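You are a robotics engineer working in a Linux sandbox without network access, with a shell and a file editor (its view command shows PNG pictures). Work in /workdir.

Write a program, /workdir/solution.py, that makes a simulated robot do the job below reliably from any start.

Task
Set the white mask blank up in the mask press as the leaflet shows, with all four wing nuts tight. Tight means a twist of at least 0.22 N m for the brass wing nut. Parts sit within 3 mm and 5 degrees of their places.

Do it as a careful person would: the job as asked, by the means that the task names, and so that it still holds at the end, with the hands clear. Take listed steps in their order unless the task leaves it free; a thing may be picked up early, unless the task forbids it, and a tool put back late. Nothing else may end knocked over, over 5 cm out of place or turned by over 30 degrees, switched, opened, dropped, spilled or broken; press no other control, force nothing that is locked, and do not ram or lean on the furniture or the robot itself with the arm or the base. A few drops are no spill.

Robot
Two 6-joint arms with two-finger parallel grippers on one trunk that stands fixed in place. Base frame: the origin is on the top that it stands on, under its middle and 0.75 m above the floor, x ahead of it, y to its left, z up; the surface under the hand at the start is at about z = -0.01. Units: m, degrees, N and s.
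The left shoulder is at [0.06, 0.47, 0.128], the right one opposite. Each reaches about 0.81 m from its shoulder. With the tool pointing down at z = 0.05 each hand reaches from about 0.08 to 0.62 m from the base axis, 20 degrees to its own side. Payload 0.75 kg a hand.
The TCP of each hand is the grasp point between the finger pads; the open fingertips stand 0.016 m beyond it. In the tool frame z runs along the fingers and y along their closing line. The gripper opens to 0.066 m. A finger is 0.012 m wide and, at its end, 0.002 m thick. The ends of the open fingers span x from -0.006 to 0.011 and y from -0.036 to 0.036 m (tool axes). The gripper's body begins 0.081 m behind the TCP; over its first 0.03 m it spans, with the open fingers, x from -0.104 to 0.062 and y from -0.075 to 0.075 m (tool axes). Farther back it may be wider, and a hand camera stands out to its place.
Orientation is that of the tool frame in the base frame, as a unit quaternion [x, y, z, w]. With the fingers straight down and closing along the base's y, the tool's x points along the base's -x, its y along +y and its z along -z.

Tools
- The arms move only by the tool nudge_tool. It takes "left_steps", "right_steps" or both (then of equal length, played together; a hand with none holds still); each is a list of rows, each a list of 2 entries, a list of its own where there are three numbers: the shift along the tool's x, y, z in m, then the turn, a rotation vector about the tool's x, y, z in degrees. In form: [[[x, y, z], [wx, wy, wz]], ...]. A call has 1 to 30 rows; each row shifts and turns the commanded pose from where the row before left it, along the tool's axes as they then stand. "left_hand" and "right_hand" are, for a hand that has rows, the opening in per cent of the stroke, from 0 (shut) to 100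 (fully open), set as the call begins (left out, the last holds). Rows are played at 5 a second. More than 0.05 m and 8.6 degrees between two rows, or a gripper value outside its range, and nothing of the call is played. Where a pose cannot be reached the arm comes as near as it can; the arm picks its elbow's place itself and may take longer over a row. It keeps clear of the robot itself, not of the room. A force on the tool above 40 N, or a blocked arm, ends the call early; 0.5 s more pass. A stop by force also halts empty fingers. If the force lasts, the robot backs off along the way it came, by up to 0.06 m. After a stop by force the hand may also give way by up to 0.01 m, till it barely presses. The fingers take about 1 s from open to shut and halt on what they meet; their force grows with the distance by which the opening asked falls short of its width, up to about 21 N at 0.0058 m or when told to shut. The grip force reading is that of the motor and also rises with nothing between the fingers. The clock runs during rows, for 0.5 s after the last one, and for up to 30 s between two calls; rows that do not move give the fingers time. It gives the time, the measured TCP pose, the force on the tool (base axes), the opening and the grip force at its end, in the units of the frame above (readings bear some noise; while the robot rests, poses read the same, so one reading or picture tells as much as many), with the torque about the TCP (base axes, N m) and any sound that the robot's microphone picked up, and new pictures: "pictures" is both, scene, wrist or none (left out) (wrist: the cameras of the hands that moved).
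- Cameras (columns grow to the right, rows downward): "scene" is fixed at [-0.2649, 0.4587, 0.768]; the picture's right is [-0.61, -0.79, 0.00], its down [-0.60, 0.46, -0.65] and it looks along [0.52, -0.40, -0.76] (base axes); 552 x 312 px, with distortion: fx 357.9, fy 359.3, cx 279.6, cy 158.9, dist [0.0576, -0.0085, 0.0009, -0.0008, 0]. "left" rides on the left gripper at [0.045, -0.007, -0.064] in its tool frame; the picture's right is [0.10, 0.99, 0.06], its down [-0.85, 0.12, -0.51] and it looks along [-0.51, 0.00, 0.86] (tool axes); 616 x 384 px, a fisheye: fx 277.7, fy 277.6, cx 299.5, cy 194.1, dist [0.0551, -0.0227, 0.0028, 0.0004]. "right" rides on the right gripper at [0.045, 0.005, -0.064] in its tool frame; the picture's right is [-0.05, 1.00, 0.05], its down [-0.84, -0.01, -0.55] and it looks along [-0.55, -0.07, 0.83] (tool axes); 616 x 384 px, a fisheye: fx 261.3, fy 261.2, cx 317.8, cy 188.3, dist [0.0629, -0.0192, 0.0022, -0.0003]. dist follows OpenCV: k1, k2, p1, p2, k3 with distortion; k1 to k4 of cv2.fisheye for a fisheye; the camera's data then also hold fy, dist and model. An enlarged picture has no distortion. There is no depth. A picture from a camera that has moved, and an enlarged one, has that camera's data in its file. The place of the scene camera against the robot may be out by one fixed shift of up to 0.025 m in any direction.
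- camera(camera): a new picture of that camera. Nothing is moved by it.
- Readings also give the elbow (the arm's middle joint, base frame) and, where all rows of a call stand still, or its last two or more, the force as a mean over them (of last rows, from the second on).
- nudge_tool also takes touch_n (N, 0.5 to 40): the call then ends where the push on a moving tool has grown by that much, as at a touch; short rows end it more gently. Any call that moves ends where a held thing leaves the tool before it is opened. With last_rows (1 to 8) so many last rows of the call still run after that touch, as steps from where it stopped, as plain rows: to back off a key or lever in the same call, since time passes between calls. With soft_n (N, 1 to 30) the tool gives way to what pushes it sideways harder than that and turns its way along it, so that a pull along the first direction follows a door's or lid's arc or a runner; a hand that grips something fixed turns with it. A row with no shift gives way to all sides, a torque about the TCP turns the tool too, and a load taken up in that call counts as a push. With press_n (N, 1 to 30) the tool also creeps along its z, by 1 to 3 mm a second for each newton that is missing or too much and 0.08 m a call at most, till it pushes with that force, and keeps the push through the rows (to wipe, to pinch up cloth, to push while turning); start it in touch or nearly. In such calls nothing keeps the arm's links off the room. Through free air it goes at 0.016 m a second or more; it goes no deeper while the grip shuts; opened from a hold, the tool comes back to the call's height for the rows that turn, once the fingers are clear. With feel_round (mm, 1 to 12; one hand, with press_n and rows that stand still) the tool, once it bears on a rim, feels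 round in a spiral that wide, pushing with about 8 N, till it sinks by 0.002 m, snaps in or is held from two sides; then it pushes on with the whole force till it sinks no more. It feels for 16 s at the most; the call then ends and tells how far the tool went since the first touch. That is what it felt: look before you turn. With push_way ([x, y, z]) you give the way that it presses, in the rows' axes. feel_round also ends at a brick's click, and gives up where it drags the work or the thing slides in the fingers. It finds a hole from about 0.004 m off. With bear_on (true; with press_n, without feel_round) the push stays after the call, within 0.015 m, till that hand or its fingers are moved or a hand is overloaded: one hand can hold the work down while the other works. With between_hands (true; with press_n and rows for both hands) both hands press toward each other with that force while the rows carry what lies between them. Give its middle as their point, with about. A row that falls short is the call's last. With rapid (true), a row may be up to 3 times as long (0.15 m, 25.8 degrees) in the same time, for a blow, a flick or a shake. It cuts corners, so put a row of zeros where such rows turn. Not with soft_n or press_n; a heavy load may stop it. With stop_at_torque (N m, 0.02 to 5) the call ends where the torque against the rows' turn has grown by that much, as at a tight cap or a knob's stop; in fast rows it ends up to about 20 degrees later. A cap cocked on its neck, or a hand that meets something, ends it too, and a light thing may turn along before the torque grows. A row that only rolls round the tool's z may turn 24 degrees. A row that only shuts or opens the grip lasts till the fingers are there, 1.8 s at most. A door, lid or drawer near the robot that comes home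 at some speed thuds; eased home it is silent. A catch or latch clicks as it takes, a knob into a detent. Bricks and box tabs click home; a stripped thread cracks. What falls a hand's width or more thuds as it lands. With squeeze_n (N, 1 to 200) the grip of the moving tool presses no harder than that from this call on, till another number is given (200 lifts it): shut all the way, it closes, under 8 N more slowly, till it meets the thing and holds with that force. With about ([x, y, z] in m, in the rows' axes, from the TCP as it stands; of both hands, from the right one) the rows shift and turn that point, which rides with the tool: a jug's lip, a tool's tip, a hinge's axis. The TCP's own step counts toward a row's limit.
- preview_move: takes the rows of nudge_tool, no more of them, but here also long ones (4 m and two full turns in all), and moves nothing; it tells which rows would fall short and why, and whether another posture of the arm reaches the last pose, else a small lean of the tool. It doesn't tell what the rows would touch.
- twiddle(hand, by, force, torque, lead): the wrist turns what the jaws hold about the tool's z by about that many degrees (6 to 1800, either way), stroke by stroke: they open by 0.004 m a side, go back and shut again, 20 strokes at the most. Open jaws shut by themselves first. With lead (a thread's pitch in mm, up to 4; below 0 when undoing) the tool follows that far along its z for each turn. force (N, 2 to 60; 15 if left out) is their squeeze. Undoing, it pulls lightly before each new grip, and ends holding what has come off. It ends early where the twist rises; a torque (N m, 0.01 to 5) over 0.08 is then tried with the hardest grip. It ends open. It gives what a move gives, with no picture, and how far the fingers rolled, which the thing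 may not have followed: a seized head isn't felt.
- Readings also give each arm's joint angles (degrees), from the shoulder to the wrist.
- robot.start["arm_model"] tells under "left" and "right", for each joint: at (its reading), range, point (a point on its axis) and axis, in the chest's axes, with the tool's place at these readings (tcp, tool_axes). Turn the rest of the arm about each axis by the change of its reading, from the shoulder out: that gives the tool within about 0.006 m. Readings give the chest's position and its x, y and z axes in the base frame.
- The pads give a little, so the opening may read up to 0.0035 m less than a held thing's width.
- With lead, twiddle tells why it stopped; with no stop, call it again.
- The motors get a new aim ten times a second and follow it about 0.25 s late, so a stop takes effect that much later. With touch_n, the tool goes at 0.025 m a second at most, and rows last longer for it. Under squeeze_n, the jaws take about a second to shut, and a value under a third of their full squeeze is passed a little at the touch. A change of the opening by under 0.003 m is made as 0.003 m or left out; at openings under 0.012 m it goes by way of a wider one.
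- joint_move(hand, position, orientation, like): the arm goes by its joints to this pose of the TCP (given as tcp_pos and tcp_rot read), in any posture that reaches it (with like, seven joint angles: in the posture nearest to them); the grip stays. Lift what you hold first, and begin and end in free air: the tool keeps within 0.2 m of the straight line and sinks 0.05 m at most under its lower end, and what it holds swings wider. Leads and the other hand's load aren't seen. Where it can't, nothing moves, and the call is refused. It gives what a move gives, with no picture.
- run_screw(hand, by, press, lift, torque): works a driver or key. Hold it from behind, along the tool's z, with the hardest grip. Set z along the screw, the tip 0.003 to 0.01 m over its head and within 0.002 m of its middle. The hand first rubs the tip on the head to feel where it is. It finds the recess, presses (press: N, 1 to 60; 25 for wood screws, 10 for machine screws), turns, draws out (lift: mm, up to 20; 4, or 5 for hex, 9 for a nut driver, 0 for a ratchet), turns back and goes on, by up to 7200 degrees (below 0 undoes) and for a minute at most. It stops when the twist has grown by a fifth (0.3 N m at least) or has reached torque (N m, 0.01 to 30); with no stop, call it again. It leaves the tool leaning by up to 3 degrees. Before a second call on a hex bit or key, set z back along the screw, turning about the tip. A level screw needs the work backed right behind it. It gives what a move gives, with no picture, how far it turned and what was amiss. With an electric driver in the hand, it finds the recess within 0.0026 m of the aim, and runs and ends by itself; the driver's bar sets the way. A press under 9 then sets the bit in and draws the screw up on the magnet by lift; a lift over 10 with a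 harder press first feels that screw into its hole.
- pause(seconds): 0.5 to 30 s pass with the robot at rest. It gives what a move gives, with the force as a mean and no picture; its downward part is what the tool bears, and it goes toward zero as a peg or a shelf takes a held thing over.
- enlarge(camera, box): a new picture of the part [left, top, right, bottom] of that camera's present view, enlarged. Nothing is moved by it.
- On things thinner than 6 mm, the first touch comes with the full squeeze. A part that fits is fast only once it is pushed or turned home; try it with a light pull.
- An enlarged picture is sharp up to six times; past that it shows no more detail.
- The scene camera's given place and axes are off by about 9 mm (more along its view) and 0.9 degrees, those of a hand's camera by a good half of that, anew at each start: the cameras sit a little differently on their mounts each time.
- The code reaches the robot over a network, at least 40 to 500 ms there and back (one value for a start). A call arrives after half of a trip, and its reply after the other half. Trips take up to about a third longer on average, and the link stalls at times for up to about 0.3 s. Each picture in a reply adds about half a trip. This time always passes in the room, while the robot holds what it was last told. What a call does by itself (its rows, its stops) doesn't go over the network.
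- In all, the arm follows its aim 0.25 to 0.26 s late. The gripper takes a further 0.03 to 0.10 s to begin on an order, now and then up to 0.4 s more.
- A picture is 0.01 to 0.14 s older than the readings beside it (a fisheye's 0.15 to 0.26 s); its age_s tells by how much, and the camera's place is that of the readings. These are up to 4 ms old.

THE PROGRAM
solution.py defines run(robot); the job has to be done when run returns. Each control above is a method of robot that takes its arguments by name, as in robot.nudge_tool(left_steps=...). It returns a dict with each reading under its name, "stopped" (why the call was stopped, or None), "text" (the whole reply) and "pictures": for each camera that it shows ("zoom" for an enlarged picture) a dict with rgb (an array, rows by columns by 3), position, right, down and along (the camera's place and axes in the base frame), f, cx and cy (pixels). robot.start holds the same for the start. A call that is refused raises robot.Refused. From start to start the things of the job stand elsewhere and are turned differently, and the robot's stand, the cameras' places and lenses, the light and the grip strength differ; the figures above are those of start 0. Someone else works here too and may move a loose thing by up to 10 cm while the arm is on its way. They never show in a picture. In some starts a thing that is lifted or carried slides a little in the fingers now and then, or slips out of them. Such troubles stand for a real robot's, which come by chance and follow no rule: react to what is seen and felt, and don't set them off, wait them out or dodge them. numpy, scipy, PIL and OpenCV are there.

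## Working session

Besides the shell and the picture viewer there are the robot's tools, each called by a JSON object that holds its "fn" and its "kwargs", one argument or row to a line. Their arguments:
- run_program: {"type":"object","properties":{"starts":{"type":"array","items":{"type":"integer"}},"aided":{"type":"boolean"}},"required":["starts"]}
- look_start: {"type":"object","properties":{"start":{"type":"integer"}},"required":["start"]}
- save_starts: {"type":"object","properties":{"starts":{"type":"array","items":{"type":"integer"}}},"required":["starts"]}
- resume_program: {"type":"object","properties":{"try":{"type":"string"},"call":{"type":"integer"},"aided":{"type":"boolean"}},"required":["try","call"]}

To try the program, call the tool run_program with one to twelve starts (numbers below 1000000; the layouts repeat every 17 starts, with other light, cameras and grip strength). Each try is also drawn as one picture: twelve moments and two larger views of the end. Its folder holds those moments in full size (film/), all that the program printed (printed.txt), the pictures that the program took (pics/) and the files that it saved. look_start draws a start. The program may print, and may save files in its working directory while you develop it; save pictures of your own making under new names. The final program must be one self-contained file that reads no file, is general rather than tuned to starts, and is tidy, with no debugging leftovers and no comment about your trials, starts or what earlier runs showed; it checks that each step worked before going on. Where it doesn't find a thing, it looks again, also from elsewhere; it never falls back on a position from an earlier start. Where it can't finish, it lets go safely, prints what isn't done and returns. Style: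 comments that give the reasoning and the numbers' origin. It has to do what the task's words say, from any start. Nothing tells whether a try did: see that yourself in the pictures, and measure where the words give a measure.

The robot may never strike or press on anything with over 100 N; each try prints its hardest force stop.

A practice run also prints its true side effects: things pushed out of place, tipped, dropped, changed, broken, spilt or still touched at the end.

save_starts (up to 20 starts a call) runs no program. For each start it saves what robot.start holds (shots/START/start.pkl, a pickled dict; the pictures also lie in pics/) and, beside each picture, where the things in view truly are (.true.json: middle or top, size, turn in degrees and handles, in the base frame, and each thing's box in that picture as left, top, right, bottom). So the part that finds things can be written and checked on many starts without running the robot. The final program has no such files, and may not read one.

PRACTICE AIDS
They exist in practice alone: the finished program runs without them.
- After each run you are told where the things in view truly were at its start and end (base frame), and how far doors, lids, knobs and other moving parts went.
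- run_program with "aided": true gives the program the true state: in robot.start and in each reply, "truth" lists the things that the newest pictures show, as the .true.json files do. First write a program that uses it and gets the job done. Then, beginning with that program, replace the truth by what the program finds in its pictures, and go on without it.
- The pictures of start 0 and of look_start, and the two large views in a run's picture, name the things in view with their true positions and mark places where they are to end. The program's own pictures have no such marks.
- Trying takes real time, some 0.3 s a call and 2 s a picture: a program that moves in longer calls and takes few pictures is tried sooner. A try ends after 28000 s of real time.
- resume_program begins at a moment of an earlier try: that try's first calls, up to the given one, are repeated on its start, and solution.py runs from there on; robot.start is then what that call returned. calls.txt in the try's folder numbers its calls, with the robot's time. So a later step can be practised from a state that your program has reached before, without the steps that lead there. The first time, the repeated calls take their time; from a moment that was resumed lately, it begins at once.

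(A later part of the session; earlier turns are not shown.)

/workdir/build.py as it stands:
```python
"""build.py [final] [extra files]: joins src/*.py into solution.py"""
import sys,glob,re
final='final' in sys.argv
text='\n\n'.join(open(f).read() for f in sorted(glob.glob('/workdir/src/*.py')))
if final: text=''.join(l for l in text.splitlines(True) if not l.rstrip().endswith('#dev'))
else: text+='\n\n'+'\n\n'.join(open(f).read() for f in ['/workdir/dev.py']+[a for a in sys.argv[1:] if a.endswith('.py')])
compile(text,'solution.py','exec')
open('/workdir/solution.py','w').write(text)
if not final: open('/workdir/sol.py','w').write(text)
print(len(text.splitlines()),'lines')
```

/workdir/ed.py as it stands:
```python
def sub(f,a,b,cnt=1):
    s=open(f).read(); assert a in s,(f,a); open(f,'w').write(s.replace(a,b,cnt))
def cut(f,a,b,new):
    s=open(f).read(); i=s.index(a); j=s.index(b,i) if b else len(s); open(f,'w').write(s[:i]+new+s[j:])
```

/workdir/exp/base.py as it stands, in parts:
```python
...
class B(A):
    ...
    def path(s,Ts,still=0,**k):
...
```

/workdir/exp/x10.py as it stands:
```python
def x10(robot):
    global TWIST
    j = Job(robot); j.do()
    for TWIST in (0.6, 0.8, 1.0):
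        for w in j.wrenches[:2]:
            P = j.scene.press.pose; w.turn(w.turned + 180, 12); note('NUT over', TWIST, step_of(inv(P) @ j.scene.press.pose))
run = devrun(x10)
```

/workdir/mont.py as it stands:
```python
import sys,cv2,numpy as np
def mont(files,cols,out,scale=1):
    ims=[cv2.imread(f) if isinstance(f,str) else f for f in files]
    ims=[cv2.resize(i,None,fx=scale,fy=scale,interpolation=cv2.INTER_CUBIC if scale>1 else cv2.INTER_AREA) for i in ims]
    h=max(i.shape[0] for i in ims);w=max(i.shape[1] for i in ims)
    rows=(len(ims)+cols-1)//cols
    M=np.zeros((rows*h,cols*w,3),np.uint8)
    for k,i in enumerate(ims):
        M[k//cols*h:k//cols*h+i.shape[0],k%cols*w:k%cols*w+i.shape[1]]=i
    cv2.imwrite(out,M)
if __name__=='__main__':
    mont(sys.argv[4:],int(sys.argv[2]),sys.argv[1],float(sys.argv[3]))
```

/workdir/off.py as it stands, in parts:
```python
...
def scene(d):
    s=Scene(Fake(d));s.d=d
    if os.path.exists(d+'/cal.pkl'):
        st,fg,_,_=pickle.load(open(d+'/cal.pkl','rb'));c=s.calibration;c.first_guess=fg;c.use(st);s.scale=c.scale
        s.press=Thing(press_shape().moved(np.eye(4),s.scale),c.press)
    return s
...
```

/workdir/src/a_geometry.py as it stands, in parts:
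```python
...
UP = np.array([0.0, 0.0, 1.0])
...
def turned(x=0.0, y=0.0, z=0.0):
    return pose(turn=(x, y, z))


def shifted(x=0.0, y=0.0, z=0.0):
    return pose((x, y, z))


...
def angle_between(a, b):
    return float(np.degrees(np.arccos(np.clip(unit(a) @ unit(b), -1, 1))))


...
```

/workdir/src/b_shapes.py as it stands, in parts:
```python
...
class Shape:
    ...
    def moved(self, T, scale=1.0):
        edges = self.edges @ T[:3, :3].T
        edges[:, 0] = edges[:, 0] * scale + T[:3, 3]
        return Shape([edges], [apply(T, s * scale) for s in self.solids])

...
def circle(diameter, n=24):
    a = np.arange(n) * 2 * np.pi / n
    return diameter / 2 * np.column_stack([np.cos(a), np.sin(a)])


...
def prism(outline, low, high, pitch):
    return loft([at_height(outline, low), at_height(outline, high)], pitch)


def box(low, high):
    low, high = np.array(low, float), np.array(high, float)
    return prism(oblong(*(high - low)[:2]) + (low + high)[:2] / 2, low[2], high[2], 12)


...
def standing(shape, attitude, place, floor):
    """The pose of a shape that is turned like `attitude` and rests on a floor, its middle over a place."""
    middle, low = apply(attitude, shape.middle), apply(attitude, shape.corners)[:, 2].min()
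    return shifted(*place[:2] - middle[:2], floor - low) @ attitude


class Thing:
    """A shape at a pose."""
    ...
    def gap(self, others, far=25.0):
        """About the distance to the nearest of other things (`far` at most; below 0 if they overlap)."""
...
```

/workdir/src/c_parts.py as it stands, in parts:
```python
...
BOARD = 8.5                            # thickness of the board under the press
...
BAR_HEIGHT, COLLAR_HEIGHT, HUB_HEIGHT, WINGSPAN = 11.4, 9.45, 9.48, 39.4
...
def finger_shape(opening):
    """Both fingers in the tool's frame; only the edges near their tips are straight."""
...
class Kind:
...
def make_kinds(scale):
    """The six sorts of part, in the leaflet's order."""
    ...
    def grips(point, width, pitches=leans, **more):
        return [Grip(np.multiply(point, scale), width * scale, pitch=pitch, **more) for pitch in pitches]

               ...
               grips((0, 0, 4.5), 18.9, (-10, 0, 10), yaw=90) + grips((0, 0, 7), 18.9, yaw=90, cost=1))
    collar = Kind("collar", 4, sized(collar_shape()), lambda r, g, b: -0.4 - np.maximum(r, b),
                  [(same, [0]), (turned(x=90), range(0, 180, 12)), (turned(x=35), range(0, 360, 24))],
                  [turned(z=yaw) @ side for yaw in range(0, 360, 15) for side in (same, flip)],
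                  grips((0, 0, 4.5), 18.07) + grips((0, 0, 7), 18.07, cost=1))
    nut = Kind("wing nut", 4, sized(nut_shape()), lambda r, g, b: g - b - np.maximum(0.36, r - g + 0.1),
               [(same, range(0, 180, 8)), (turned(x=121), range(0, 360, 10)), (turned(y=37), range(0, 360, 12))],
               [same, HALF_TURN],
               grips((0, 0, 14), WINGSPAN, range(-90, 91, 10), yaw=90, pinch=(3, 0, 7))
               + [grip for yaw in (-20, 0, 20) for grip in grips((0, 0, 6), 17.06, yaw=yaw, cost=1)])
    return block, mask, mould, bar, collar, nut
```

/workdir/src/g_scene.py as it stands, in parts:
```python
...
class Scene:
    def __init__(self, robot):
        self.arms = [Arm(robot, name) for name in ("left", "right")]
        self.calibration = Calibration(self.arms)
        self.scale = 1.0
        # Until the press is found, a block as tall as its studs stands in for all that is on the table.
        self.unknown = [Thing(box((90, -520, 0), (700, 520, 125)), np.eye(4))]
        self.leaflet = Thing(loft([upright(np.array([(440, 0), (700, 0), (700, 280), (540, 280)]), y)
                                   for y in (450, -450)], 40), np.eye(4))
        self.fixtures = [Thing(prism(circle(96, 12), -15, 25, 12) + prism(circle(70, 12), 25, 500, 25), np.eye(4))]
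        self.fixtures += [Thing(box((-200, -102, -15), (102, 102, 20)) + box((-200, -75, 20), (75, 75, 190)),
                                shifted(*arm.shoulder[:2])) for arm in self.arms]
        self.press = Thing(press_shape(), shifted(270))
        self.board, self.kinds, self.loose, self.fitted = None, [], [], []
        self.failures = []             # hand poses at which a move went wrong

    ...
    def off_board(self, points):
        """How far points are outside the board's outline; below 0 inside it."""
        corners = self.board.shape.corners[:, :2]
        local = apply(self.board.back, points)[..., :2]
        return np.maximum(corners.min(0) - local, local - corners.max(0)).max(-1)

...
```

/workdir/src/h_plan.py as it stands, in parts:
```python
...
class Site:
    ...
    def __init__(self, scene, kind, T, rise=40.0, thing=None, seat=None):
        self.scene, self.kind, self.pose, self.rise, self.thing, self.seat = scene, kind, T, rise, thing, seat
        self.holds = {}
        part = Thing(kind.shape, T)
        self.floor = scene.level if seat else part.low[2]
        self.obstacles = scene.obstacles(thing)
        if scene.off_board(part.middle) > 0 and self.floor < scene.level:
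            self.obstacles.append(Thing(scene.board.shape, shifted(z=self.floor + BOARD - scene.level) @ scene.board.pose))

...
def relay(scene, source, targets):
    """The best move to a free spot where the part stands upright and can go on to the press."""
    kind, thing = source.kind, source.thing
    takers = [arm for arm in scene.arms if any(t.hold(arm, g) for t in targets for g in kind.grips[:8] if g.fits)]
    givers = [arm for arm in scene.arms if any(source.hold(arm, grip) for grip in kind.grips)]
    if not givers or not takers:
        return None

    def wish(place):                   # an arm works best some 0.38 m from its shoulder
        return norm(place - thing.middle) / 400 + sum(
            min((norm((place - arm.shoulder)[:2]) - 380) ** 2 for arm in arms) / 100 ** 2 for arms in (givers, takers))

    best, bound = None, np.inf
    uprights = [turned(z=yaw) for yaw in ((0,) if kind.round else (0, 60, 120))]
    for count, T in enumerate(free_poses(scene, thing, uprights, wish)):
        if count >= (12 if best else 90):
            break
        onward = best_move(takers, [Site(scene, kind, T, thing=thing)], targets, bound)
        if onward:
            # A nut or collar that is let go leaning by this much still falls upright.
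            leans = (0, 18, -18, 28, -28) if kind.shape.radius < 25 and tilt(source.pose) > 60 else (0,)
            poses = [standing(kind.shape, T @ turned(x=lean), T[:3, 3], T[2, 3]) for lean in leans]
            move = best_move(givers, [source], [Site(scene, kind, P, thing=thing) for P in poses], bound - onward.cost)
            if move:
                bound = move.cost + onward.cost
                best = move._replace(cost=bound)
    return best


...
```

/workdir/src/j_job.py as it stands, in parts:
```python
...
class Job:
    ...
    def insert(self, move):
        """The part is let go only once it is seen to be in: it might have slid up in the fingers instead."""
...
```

{"fn": "run_program", "kwargs": {
  "starts": [27,28,19,32,23],
  "aided": true
}}

```text
start 27: the program ran to its end; ended at 130 s after 104 calls; force stops 0; side effects: none; picture: runs/026_start27/film.png
truly, at the start (base frame, m): mask press middle [0.285, -0.023, 0.06], turned -83.0 degrees; red eye block middle [0.247, 0.186, 0.03], turned 145.0 degrees; red eye block middle [0.118, 0.242, 0.005], turned 107.0 degrees; white mask blank middle [0.406, 0.278, 0.023], turned 6.0 degrees; wooden top mould middle [0.389, -0.269, 0.04], turned 101.0 degrees; blue clamp bar middle [0.292, -0.314, 0.011], turned -174.0 degrees; blue clamp bar middle [0.214, -0.303, 0.011], turned -1.0 degrees; black collar middle [0.196, 0.191, 0.01], turned -118.0 degrees; black collar middle [0.318, 0.355, 0.01], turned 88.0 degrees; black collar middle [0.227, 0.326, 0.01], turned -69.0 degrees; black collar middle [0.264, 0.379, 0.001], turned -13.0 degrees; brass wing nut middle [0.164, 0.371, 0.006], turned 17.0 degrees; brass wing nut middle [0.22, 0.275, 0.015], turned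 -164.0 degrees; brass wing nut middle [0.285, 0.222, 0.015], turned -153.0 degrees; brass wing nut middle [0.291, -0.18, 0.015], turned 114.0 degrees; press project board middle [0.307, -0.027, 0.001], turned -84.0 degrees
truly, at the end (base frame, m): mask press middle [0.285, -0.023, 0.06], turned -83.0 degrees; red eye block middle [0.247, 0.186, 0.03], turned 145.0 degrees; red eye block middle [0.118, 0.242, 0.005], turned 107.0 degrees; white mask blank middle [0.406, 0.278, 0.023], turned 6.0 degrees; wooden top mould middle [0.389, -0.269, 0.04], turned 101.0 degrees; blue clamp bar middle [0.292, -0.314, 0.011], turned -174.0 degrees; blue clamp bar middle [0.214, -0.303, 0.011], turned -1.0 degrees; black collar middle [0.196, 0.191, 0.01], turned -118.0 degrees; black collar middle [0.318, 0.355, 0.01], turned 88.0 degrees; black collar middle [0.227, 0.326, 0.01], turned -69.0 degrees; black collar middle [0.264, 0.379, 0.001], turned -13.0 degrees; brass wing nut middle [0.164, 0.371, 0.006], turned 17.0 degrees; brass wing nut middle [0.22, 0.275, 0.015], turned -164.0 degrees; brass wing nut middle [0.285, 0.222, 0.015], turned -153.0 degrees; brass wing nut middle [0.291, -0.18, 0.015], turned 114.0 degrees; purple ribbon reel middle [0.211, -0.783, 0.004], turned -84.0 degrees
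[0, 0, 0, 0, 0, 0]

start 28: the program ran to its end; ended at 138 s after 109 calls; force stops 0; side effects: none; picture: runs/026_start28/film.png
truly, at the start (base frame, m): mask press middle [0.314, -0.073, 0.058], turned -86.0 degrees; red eye block middle [0.303, 0.132, 0.029], turned 155.0 degrees; red eye block middle [0.159, 0.339, 0.004], turned -122.0 degrees; white mask blank middle [0.387, 0.169, 0.026], turned 83.0 degrees; wooden top mould middle [0.505, -0.415, 0.034], turned -179.0 degrees; blue clamp bar middle [0.291, -0.377, 0.009], turned 18.0 degrees; blue clamp bar middle [0.235, -0.419, 0.009], turned -169.0 degrees; black collar middle [0.186, -0.007, 0.0], turned 140.0 degrees; black collar middle [0.183, 0.05, 0.0], turned 85.0 degrees; black collar middle [0.351, 0.299, 0.008], turned 16.0 degrees; black collar middle [0.208, 0.21, 0.008], turned 12.0 degrees; brass wing nut middle [0.203, 0.141, 0.014], turned 102.0 degrees; brass wing nut middle [0.306, 0.285, 0.014], turned 98.0 degrees; brass wing nut middle [0.182, 0.259, 0.005], turned -73.0 degrees; brass wing nut middle [0.228, -0.232, 0.014], turned -158.0 degrees; press project board middle [0.335, -0.072, 0.0], turned -86.0 degrees
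truly, at the end (base frame, m): mask press middle [0.314, -0.073, 0.058], turned -86.0 degrees; red eye block middle [0.303, 0.132, 0.029], turned 155.0 degrees; red eye block middle [0.159, 0.339, 0.004], turned -122.0 degrees; white mask blank middle [0.387, 0.169, 0.026], turned 83.0 degrees; wooden top mould middle [0.505, -0.415, 0.034], turned -179.0 degrees; blue clamp bar middle [0.291, -0.377, 0.009], turned 18.0 degrees; blue clamp bar middle [0.235, -0.419, 0.009], turned -169.0 degrees; black collar middle [0.186, -0.007, 0.0], turned 140.0 degrees; black collar middle [0.183, 0.05, 0.0], turned 85.0 degrees; black collar middle [0.351, 0.299, 0.008], turned 16.0 degrees; black collar middle [0.208, 0.21, 0.008], turned 12.0 degrees; brass wing nut middle [0.203, 0.141, 0.014], turned 102.0 degrees; brass wing nut middle [0.306, 0.285, 0.014], turned 98.0 degrees; brass wing nut middle [0.182, 0.259, 0.005], turned -73.0 degrees; brass wing nut middle [0.228, -0.232, 0.014], turned -158.0 degrees; press project board middle [0.335, -0.072, 0.0], turned -86.0 degrees
[0, 0, 0, 0, 0, 0]

start 19: the program ran to its end; ended at 143 s after 108 calls; force stops 0; side effects: none; picture: runs/026_start19/film.png
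truly, at the start (base frame, m): mask press middle [0.314, 0.038, 0.055], turned -83.0 degrees; red eye block middle [0.205, 0.182, 0.027], turned -17.0 degrees; red eye block middle [0.263, 0.335, 0.027], turned 122.0 degrees; white mask blank middle [0.371, 0.305, 0.023], turned 130.0 degrees; wooden top mould middle [0.378, -0.187, 0.036], turned 105.0 degrees; blue clamp bar middle [0.3, -0.239, 0.007], turned -174.0 degrees; blue clamp bar middle [0.205, -0.239, 0.006], turned -50.0 degrees; black collar middle [0.278, 0.24, 0.006], turned 134.0 degrees; black collar middle [0.316, 0.461, -0.003], turned -36.0 degrees; black collar middle [0.174, 0.119, -0.003], turned -133.0 degrees; black collar middle [0.232, 0.402, 0.006], turned -138.0 degrees; brass wing nut middle [0.17, 0.235, 0.003], turned -68.0 degrees; brass wing nut middle [0.283, 0.409, 0.011], turned 107.0 degrees; brass wing nut middle [0.176, 0.362, 0.011], turned -158.0 degrees; brass wing nut middle [0.497, -0.236, -0.001], turned -73.0 degrees; press project board middle [0.323, 0.049, -0.003], turned -86.0 degrees
truly, at the end (base frame, m): mask press middle [0.314, 0.038, 0.055], turned -83.0 degrees; red eye block middle [0.205, 0.182, 0.027], turned -17.0 degrees; red eye block middle [0.263, 0.335, 0.027], turned 122.0 degrees; white mask blank middle [0.371, 0.305, 0.023], turned 130.0 degrees; wooden top mould middle [0.378, -0.187, 0.036], turned 105.0 degrees; blue clamp bar middle [0.3, -0.239, 0.007], turned -174.0 degrees; blue clamp bar middle [0.205, -0.239, 0.006], turned -50.0 degrees; black collar middle [0.278, 0.24, 0.006], turned 134.0 degrees; black collar middle [0.316, 0.461, -0.003], turned -36.0 degrees; black collar middle [0.174, 0.119, -0.003], turned -133.0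 degrees; black collar middle [0.232, 0.402, 0.006], turned -138.0 degrees; brass wing nut middle [0.17, 0.235, 0.003], turned -68.0 degrees; brass wing nut middle [0.283, 0.409, 0.011], turned 107.0 degrees; brass wing nut middle [0.176, 0.362, 0.011], turned -158.0 degrees; brass wing nut middle [0.497, -0.236, -0.001], turned -73.0 degrees; press project board middle [0.323, 0.049, -0.003], turned -86.0 degrees
[0, 0, 0, 0, 0, 0]

start 32: the program ran to its end; ended at 140 s after 112 calls; force stops 0; side effects: none; picture: runs/026_start32/film.png
truly, at the start (base frame, m): mask press middle [0.26, 0.086, 0.057], turned -95.0 degrees; red eye block middle [0.189, 0.277, 0.028], turned 6.0 degrees; red eye block middle [0.246, 0.359, 0.028], turned -30.0 degrees; white mask blank middle [0.366, 0.311, 0.024], turned 86.0 degrees; wooden top mould middle [0.322, -0.174, 0.037], turned 80.0 degrees; blue clamp bar middle [0.208, -0.198, 0.008], turned 7.0 degrees; blue clamp bar middle [0.129, -0.259, 0.008], turned 155.0 degrees; black collar middle [0.141, -0.063, 0.007], turned -52.0 degrees; black collar middle [0.454, 0.488, -0.001], turned -124.0 degrees; black collar middle [0.166, 0.175, 0.007], turned -2.0 degrees; black collar middle [0.219, 0.425, 0.007], turned -149.0 degrees; brass wing nut middle [0.211, 0.466, 0.013], turned 90.0 degrees; brass wing nut middle [0.279, 0.256, 0.013], turned -79.0 degrees; brass wing nut middle [0.287, 0.506, 0.004], turned -50.0 degrees; brass wing nut middle [0.153, 0.063, 0.013], turned 88.0 degrees; purple ribbon reel middle [0.069, -0.628, 0.002], turned -94.0 degrees
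truly, at the end (base frame, m): mask press middle [0.26, 0.086, 0.057], turned -95.0 degrees; red eye block middle [0.189, 0.277, 0.028], turned 6.0 degrees; red eye block middle [0.246, 0.359, 0.028], turned -30.0 degrees; white mask blank middle [0.366, 0.311, 0.024], turned 86.0 degrees; wooden top mould middle [0.322, -0.174, 0.037], turned 80.0 degrees; blue clamp bar middle [0.208, -0.198, 0.008], turned 7.0 degrees; blue clamp bar middle [0.129, -0.259, 0.008], turned 155.0 degrees; black collar middle [0.141, -0.063, 0.007], turned -52.0 degrees; black collar middle [0.454, 0.488, -0.001], turned -124.0 degrees; black collar middle [0.166, 0.175, 0.007], turned -2.0 degrees; black collar middle [0.219, 0.425, 0.007], turned -149.0 degrees; brass wing nut middle [0.211, 0.466, 0.013], turned 90.0 degrees; brass wing nut middle [0.279, 0.256, 0.013], turned -79.0 degrees; brass wing nut middle [0.287, 0.506, 0.004], turned -50.0 degrees; brass wing nut middle [0.153, 0.063, 0.013], turned 88.0 degrees; press project board middle [0.283, 0.084, -0.002], turned -95.0 degrees
[0, 0, 0, 0, 0, 0]

start 23: the program ran to its end; ended at 136 s after 103 calls; force stops 0; side effects: none; picture: runs/026_start23/film.png
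truly, at the start (base frame, m): mask press middle [0.292, -0.064, 0.066], turned -93.0 degrees; red eye block middle [0.237, 0.118, 0.035], turned 135.0 degrees; red eye block middle [0.134, -0.039, 0.009], turned -103.0 degrees; white mask blank middle [0.354, 0.194, 0.031], turned 88.0 degrees; wooden top mould middle [0.366, -0.307, 0.045], turned 99.0 degrees; blue clamp bar middle [0.256, -0.349, 0.014], turned -178.0 degrees; blue clamp bar middle [0.212, -0.336, 0.014], turned -178.0 degrees; black collar middle [0.17, -0.154, 0.009], turned 75.0 degrees; black collar middle [0.154, 0.318, 0.005], turned 127.0 degrees; black collar middle [0.213, 0.345, 0.005], turned -146.0 degrees; black collar middle [0.231, 0.285, 0.013], turned 34.0 degrees; brass wing nut middle [0.439, 0.192, 0.01], turned -83.0 degrees; brass wing nut middle [0.239, 0.192, 0.019], turned 166.0 degrees; brass wing nut middle [0.363, 0.335, 0.01], turned 143.0 degrees; brass wing nut middle [0.158, -0.236, 0.007], turned -88.0 degrees; press project board middle [0.301, -0.062, 0.004], turned -88.0 degrees
truly, at the end (base frame, m): mask press middle [0.292, -0.064, 0.066], turned -93.0 degrees; red eye block middle [0.237, 0.118, 0.035], turned 135.0 degrees; red eye block middle [0.134, -0.039, 0.009], turned -103.0 degrees; white mask blank middle [0.354, 0.194, 0.031], turned 88.0 degrees; wooden top mould middle [0.366, -0.307, 0.045], turned 99.0 degrees; blue clamp bar middle [0.256, -0.349, 0.014], turned -178.0 degrees; blue clamp bar middle [0.212, -0.336, 0.014], turned -178.0 degrees; black collar middle [0.17, -0.154, 0.009], turned 75.0 degrees; black collar middle [0.154, 0.318, 0.005], turned 127.0 degrees; black collar middle [0.213, 0.345, 0.005], turned -146.0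 degrees; black collar middle [0.231, 0.285, 0.013], turned 34.0 degrees; brass wing nut middle [0.439, 0.192, 0.01], turned -83.0 degrees; brass wing nut middle [0.239, 0.192, 0.019], turned 166.0 degrees; brass wing nut middle [0.363, 0.335, 0.01], turned 143.0 degrees; brass wing nut middle [0.158, -0.236, 0.007], turned -88.0 degrees; press project board middle [0.301, -0.062, 0.004], turned -88.0 degrees
[0, 0, 0, 0, 0, 0]
```

```bash
cd /workdir && ls runs/026*/odd* runs/026*/cp*; ./py mont.py tmp/m.png 3 0.7 $(ls runs/026*/odd*); grep -h " board" runs/026*/log.txt | cut -c1-130
```

```text
runs/026_start19/cp100.pkl
runs/026_start19/odd0.jpg
runs/026_start19/odd3.jpg
runs/026_start23/cp100.pkl
runs/026_start23/odd5.jpg
runs/026_start27/cp101.pkl
runs/026_start27/odd0.jpg
runs/026_start28/cp102.pkl
runs/026_start28/odd1.jpg
runs/026_start28/odd2.jpg
runs/026_start32/cp109.pkl
runs/026_start32/odd4.jpg
 139s c100 board [322.76  47.2   -1.31] [252.  759.    8.5] [300.    0.    2.9] yaw 4.0 tilt 0.0
 142s c100 board [297.23 -62.68   5.02] [255.  741.    8.5] [300.    0.    9.3] yaw 2.5 tilt 0.0
 130s c96 board [297.95 -28.46   1.83] [255.  774.    8.5] [300.    0.    6.1] yaw 7.0 tilt 0.0
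 140s c102 board [325.25 -74.42   0.61] [246.  792.    8.5] [300.    0.    4.9] yaw 4.0 tilt 0.0
 134s c102 board [284.7   85.97   0.19] [258.  759.    8.5] [300.    0.    4.4] yaw -4.5 tilt 0.0
```

View /workdir/tmp/m.png

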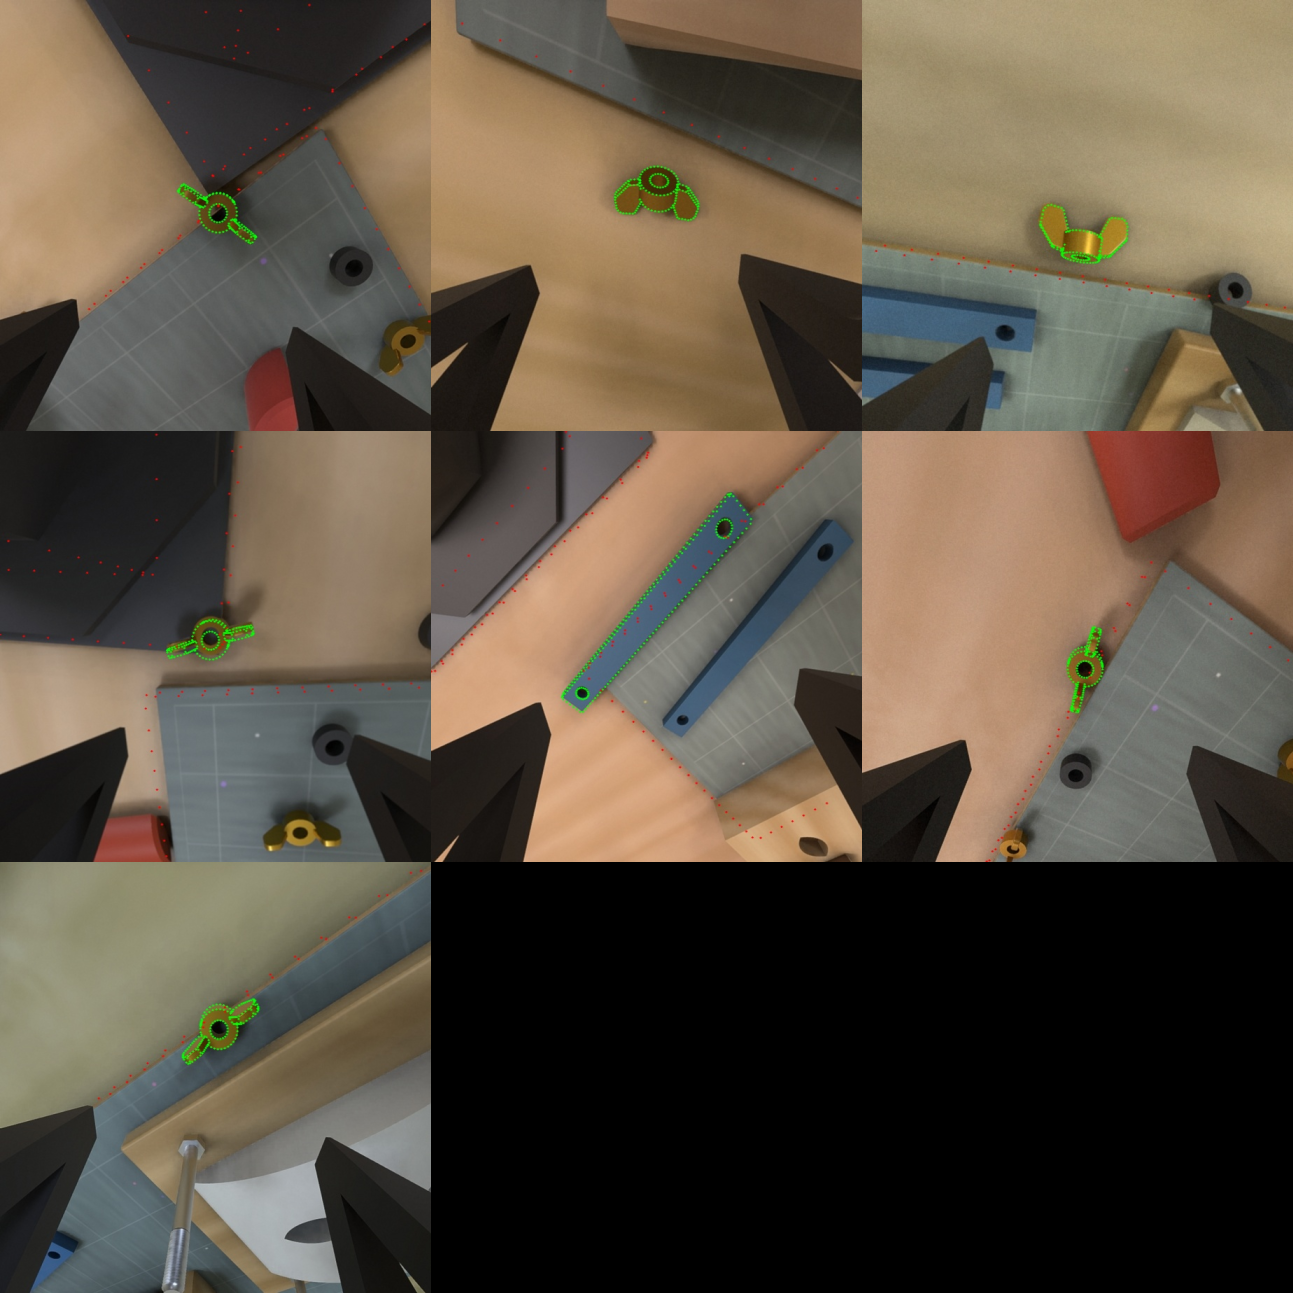

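```bash
cd /workdir && python3 - <<'EOF'
from ed import *
f='src/g_scene.py'
cut(f,'        self.fixtures += [Thing(box((-200','        self.press = Thing','''        foot = prism(circle(214, 8), -15, 20, 12).moved(turned(z=22.5)) + prism(circle(170, 16), 20, 190, 20)
        self.fixtures += [Thing(foot, shifted(*arm.shoulder[:2])) for arm in self.arms]
''')
sub('src/h_plan.py','''        if scene.off_board(part.middle) > 0 and self.floor < scene.level:''','''        if scene.off_board(part.middle) > (0 if self.floor < scene.level - BOARD / 2 else 10):''')
sub('src/h_plan.py','(0, 18, -18, 28, -28)','(0, 20, -20, 35, -35)')
sub('src/c_parts.py','''               grips((0, 0, 14), WINGSPAN, range(-90, 91, 10), yaw=90, pinch=(3, 0, 7))
''','''               grips((0, 0, 14), WINGSPAN, yaw=90, pinch=(3, 0, 7))
               + grips((0, 0, 13), WINGSPAN, yaw=90, cost=2)
               + [grip for side in (1, -1) for grip in grips((0, 0, 11.5), WINGSPAN, side * np.arange(60, 101, 10),
                                                             yaw=90, pinch=(4 - 2 * side, 0, 13), fits=False)]
''')
EOF
python3 build.py exp/x10.py; cat > tmp/pv5.py <<'EOF'
import sys;sys.path.insert(0,'tmp')
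from pv2 import *
R=np.array([(abs(H[1,3])<200,Thing(finger_shape(66),H).gap(s.fixtures,90),Thing(a.palm,H).gap(s.fixtures,90),bad) for a,op,H,bad,t in E],float)
for pole in (0,1):
        for f0,f1 in zip((-30,0,5,10,15,20,30),(0,5,10,15,20,30,99)):
            print(pole,f0,[f'{int(R[m,3].sum())}/{m.sum()}' for p0,p1 in zip((-30,7,15,25,40),(7,15,25,40,99)) for m in [(R[:,0]==pole)&(R[:,1]>=f0)&(R[:,1]<f1)&(R[:,2]>=p0)&(R[:,2]<p1)]])
k=make_kinds(1)[5];T=standing(k.shape,turned(x=121),np.zeros(3),0)
for g in k.grips:
    if not g.fits:
        for tw in k.twins:
            H=T@tw@g.pose
            if H[2,2]<0: print(round(angle_between(H[:3,2],-UP)),Thing(finger_shape(40),H).low[2].round(1),end=' | ')
EOF
./py tmp/pv5.py
```

```text
2012 lines
0 -30 ['16/17', '5/5', '1/1', '1/1', '0/0']
0 0 ['12/14', '5/6', '3/4', '1/3', '0/0']
0 5 ['7/9', '8/13', '4/7', '2/4', '1/1']
0 10 ['4/5', '3/9', '5/9', '2/6', '0/0']
0 15 ['0/3', '3/11', '6/16', '1/11', '0/2']
0 20 ['1/5', '2/7', '4/38', '4/41', '0/18']
0 30 ['2/8', '0/9', '0/15', '0/79', '0/87']
1 -30 ['3/5', '2/2', '1/1', '0/0', '0/0']
1 0 ['2/5', '1/3', '0/1', '1/1', '0/0']
1 5 ['0/9', '0/5', '1/4', '1/3', '0/0']
1 10 ['0/1', '0/13', '0/4', '0/2', '0/0']
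1 15 ['0/3', '0/4', '0/9', '0/2', '0/1']
1 20 ['0/2', '0/9', '0/13', '0/23', '0/3']
1 30 ['0/7', '0/14', '0/31', '0/69', '0/11']
61 -1.2 | 61 -1.1 | 51 -0.8 | 51 -0.8 | 41 -0.2 | 41 -0.2 | 31 0.6 | 31 0.6 | 21 1.6 | 21 1.6 | 
```

```bash
cd /workdir && ls && wc -l src/*.py dev.py build.py && cat src/a_geometry.py src/b_shapes.py
```

```text
build.py
dev.py
dev_models.py
ed.py
exp
mont.py
off.py
pics
plot.py
py
runs
shots
sol.py
solution.py
src
start0
sum.sh
tmp
   101 src/a_geometry.py
   174 src/b_shapes.py
   184 src/c_parts.py
   212 src/d_vision.py
   250 src/e_arm.py
    56 src/f_calibration.py
   381 src/g_scene.py
   150 src/h_plan.py
   117 src/i_nuts.py
   274 src/j_job.py
    84 dev.py
    10 build.py
  1993 total
import contextlib
import itertools
import math
from collections import namedtuple
from functools import cached_property, lru_cache

import cv2
import numpy as np
from scipy.optimize import least_squares
from scipy.spatial import ConvexHull
from scipy.spatial.transform import Rotation

cv2.setNumThreads(1)

# ---------------------------------------------------------------------------
# Geometry. Lengths are in mm and angles in degrees; poses are 4 x 4 matrices.
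# ---------------------------------------------------------------------------

UP = np.array([0.0, 0.0, 1.0])
norm = np.linalg.norm


def rot(vector):
    """The rotation matrix of a rotation vector."""
    return cv2.Rodrigues(np.radians(np.asarray(vector, float)))[0]


def rotvec(matrix):
    skew = np.array([matrix[2, 1] - matrix[1, 2], matrix[0, 2] - matrix[2, 0], matrix[1, 0] - matrix[0, 1]])
    angle = heading([np.trace(matrix[:3, :3]) - 1, norm(skew)])
    return angle * unit(skew) if angle < 170 else Rotation.from_matrix(matrix[:3, :3]).as_rotvec(degrees=True)


def pose(place=(0, 0, 0), turn=(0, 0, 0)):
    """A pose from a place and a rotation vector or matrix."""
    T = np.eye(4)
    T[:3, :3] = turn if np.ndim(turn) == 2 else rot(turn)
    T[:3, 3] = place
    return T


def turned(x=0.0, y=0.0, z=0.0):
    return pose(turn=(x, y, z))


def shifted(x=0.0, y=0.0, z=0.0):
    return pose((x, y, z))


def inv(T):
    return pose(-T[:3, :3].T @ T[:3, 3], T[:3, :3].T)


def apply(T, points):
    return np.asarray(points, float) @ T[:3, :3].T + T[:3, 3]


def about(point, turn):
    """The motion that turns about a point."""
    return pose(point, turn) @ pose(-np.asarray(point, float))


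def unit(v):
    return v / (norm(v, axis=-1, keepdims=True) + 1e-12)


def angle_between(a, b):
    return float(np.degrees(np.arccos(np.clip(unit(a) @ unit(b), -1, 1))))


def swing(a, b):
    """The shortest turn from direction a to direction b."""
    return unit(np.cross(a, b)) * angle_between(a, b)


def heading(v):
    return math.degrees(math.atan2(v[1], v[0]))


def tilt(T):
    return angle_between(T[:3, 2], UP)


def apart(A, B):
    """The distance and the angle between two poses."""
    return norm(A[:3, 3] - B[:3, 3]), norm(rotvec(A[:3, :3].T @ B[:3, :3]))


def blend(A, B, share):
    """The pose part of the way from A to B."""
    turn = rotvec(A[:3, :3].T @ B[:3, :3])
    return pose(A[:3, 3] + share * (B[:3, 3] - A[:3, 3]), A[:3, :3] @ rot(share * turn))


def step_of(T):
    """A pose as six numbers: its shift and its rotation vector."""
    return np.r_[T[:3, 3], rotvec(T)]


def stepped(step):
    return pose(step[:3], step[3:])
# ---------------------------------------------------------------------------
# Shapes: edges to match in pictures, and convex solids that hide or collide.
# ---------------------------------------------------------------------------

class Shape:
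    """Rows of `edges`: a point, the edge's direction, the normals of the two
    faces that meet there. An edge shows if it is a crease or lies on the
    outline. `solids` are the corner points of convex pieces."""

    def __init__(self, edges=(), solids=()):
        self.edges = np.concatenate(edges) if len(edges) else np.zeros((0, 4, 3))
        self.solids = [np.reshape(s, (-1, 3)) for s in solids]
        self.crease = np.sum(self.edges[:, 2] * self.edges[:, 3], 1) < 0.8

    def __add__(self, other):
        return Shape([self.edges, other.edges], self.solids + other.solids)

    def moved(self, T, scale=1.0):
        edges = self.edges @ T[:3, :3].T
        edges[:, 0] = edges[:, 0] * scale + T[:3, 3]
        return Shape([edges], [apply(T, s * scale) for s in self.solids])

    @cached_property
    def corners(self):
        return np.concatenate(self.solids)

    @cached_property
    def middle(self):
        return (self.corners.min(0) + self.corners.max(0)) / 2

    @cached_property
    def radius(self):
        return norm(self.corners - self.middle, axis=1).max()

    @cached_property
    def points(self):
        """Corners and edge points, thinned to one in 2.5 mm, for collision tests."""
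        points = np.vstack([self.corners, self.edges[:, 0]])
        return points[np.unique(np.round(points / 2.5), axis=0, return_index=True)[1]]

    @cached_property
    def planes(self):
        """For each solid: its face planes and a ball that holds it."""
        planes = []
        for solid in self.solids:
            # The bounding box's faces keep sharp corners from seeming to reach far out.
            bounds = np.column_stack([np.vstack([np.eye(3), -np.eye(3)]), np.r_[-solid.max(0), solid.min(0)]])
            faces = np.unique(np.vstack([ConvexHull(solid).equations, bounds]).round(4), axis=0)
            middle = (solid.min(0) + solid.max(0)) / 2
            planes.append((faces.astype(np.float32), middle, norm(solid - middle, axis=1).max()))
        return planes

    def hides(self, points, eye, grow):
        """Which points are hidden from the eye by the solids, grown by `grow`."""
        hidden = np.zeros(len(points), bool)
        rays = eye - points
        lengths = np.sum(rays * rays, 1)
        for faces, middle, radius in self.planes:
            along = np.clip(np.sum((middle - points) * rays, 1) / lengths, 0, 1)
            near = np.flatnonzero(~hidden & (norm(points + along[:, None] * rays - middle, axis=1) < radius + grow))
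            if len(near):
                height = points[near].astype(np.float32) @ faces[:, :3].T + (faces[:, 3] - grow)
                rate = rays[near].astype(np.float32) @ faces[:, :3].T + 1e-9
                cut = -height / rate
                enter = np.where(rate < 0, cut, 0).max(1).clip(0)
                leave = np.where(rate > 0, cut, 1).min(1).clip(None, 1)
                hidden[near] = enter < leave
        return hidden

    def clearance(self, points, far=30.0):
        """About how far each point is outside the solids (`far` at most)."""
        gap = np.full(len(points), far)
        for faces, middle, radius in self.planes:
            near = np.flatnonzero(norm(points - middle, axis=1) < radius + far)
            if len(near):
                gap[near] = np.minimum(gap[near], (points[near] @ faces[:, :3].T + faces[:, 3]).max(1))
        return gap


def sample_edges(starts, ends, left, right, pitch):
    counts = np.maximum(1, np.round(norm(ends - starts, axis=1) / pitch)).astype(int)
    index = np.repeat(np.arange(len(counts)), counts)
    share = np.concatenate([(np.arange(n) + 0.5) / n for n in counts])[:, None]
    way = (ends - starts)[index]
    return np.stack([starts[index] + share * way, unit(way), left[index], right[index]], 1)


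def loft(rings, pitch):
    """A solid through stacked rings of points, anticlockwise seen from the last."""
    rings = np.array(rings, float)
    ahead = np.roll(rings, -1, 1)
    walls = unit(np.cross(ahead[1:] - rings[:-1], rings[1:] - ahead[:-1]))
    caps = [unit(np.cross(rings[k], ahead[k]).sum(0)) * np.ones_like(rings[k]) for k in (0, -1)]
    faces = [-caps[0], *walls, caps[1]]
    edges = [sample_edges(rings[k], ahead[k], faces[k], faces[k + 1], pitch) for k in range(len(rings))]
    edges += [sample_edges(rings[k], rings[k + 1], wall, np.roll(wall, 1, 0), pitch) for k, wall in enumerate(walls)]
    return Shape(edges, [rings])


def rim(ring, normal, pitch):
    """The mouth of a hole in a face; it shows whenever that face does."""
    normal = normal * np.ones_like(ring)
    return Shape([sample_edges(ring, np.roll(ring, -1, 0), normal, 0 * normal, pitch)])


def at_height(outline, z):
    return np.column_stack([outline, z * np.ones(len(outline))])


def upright(profile, y):
    """An outline in x and z, set at y."""
    return at_height(profile, y)[:, [0, 2, 1]]


def circle(diameter, n=24):
    a = np.arange(n) * 2 * np.pi / n
    return diameter / 2 * np.column_stack([np.cos(a), np.sin(a)])


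def oblong(length, width):
    return np.array([[1, 1], [-1, 1], [-1, -1], [1, -1]]) * [length / 2, width / 2]


def almond(length, width, n=12):
    """The eye's outline: two circular arcs."""
    radius = (length ** 2 + width ** 2) / (4 * width)
    a = np.arcsin(length / 2 / radius) * np.linspace(1, -1, n, endpoint=False)
    arc = np.column_stack([radius * np.sin(a), radius * np.cos(a) - radius + width / 2])
    return np.vstack([arc, -arc])


def prism(outline, low, high, pitch):
    return loft([at_height(outline, low), at_height(outline, high)], pitch)


def box(low, high):
    low, high = np.array(low, float), np.array(high, float)
    return prism(oblong(*(high - low)[:2]) + (low + high)[:2] / 2, low[2], high[2], 12)


def bore(diameter, height):
    ring = circle(diameter, 20)
    return rim(at_height(ring, height), UP, 2) + rim(at_height(ring, 0), -UP, 2)


def standing(shape, attitude, place, floor):
    """The pose of a shape that is turned like `attitude` and rests on a floor, its middle over a place."""
    middle, low = apply(attitude, shape.middle), apply(attitude, shape.corners)[:, 2].min()
    return shifted(*place[:2] - middle[:2], floor - low) @ attitude


class Thing:
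    """A shape at a pose."""

    def __init__(self, shape, T, kind=None):
        self.shape, self.kind = shape, kind
        self.put(T)

    def put(self, T):
        self.pose, self.back = T, inv(T)
        self.middle, self.corners = apply(T, self.shape.middle), apply(T, self.shape.corners)
        self.low, self.high = self.corners.min(0), self.corners.max(0)

    def hides(self, points, eye, grow):
        return self.shape.hides(apply(self.back, points), apply(self.back, eye), grow)

    def gap(self, others, far=25.0):
        """About the distance to the nearest of other things (`far` at most; below 0 if they overlap)."""
        for other in others:
            if np.maximum(self.low - other.high, other.low - self.high).max() < far:
                T = self.back @ other.pose
                far = min(self.shape.clearance(apply(T, other.shape.points), far).min(),
                          other.shape.clearance(apply(inv(T), self.shape.points), far).min())
        return far
```

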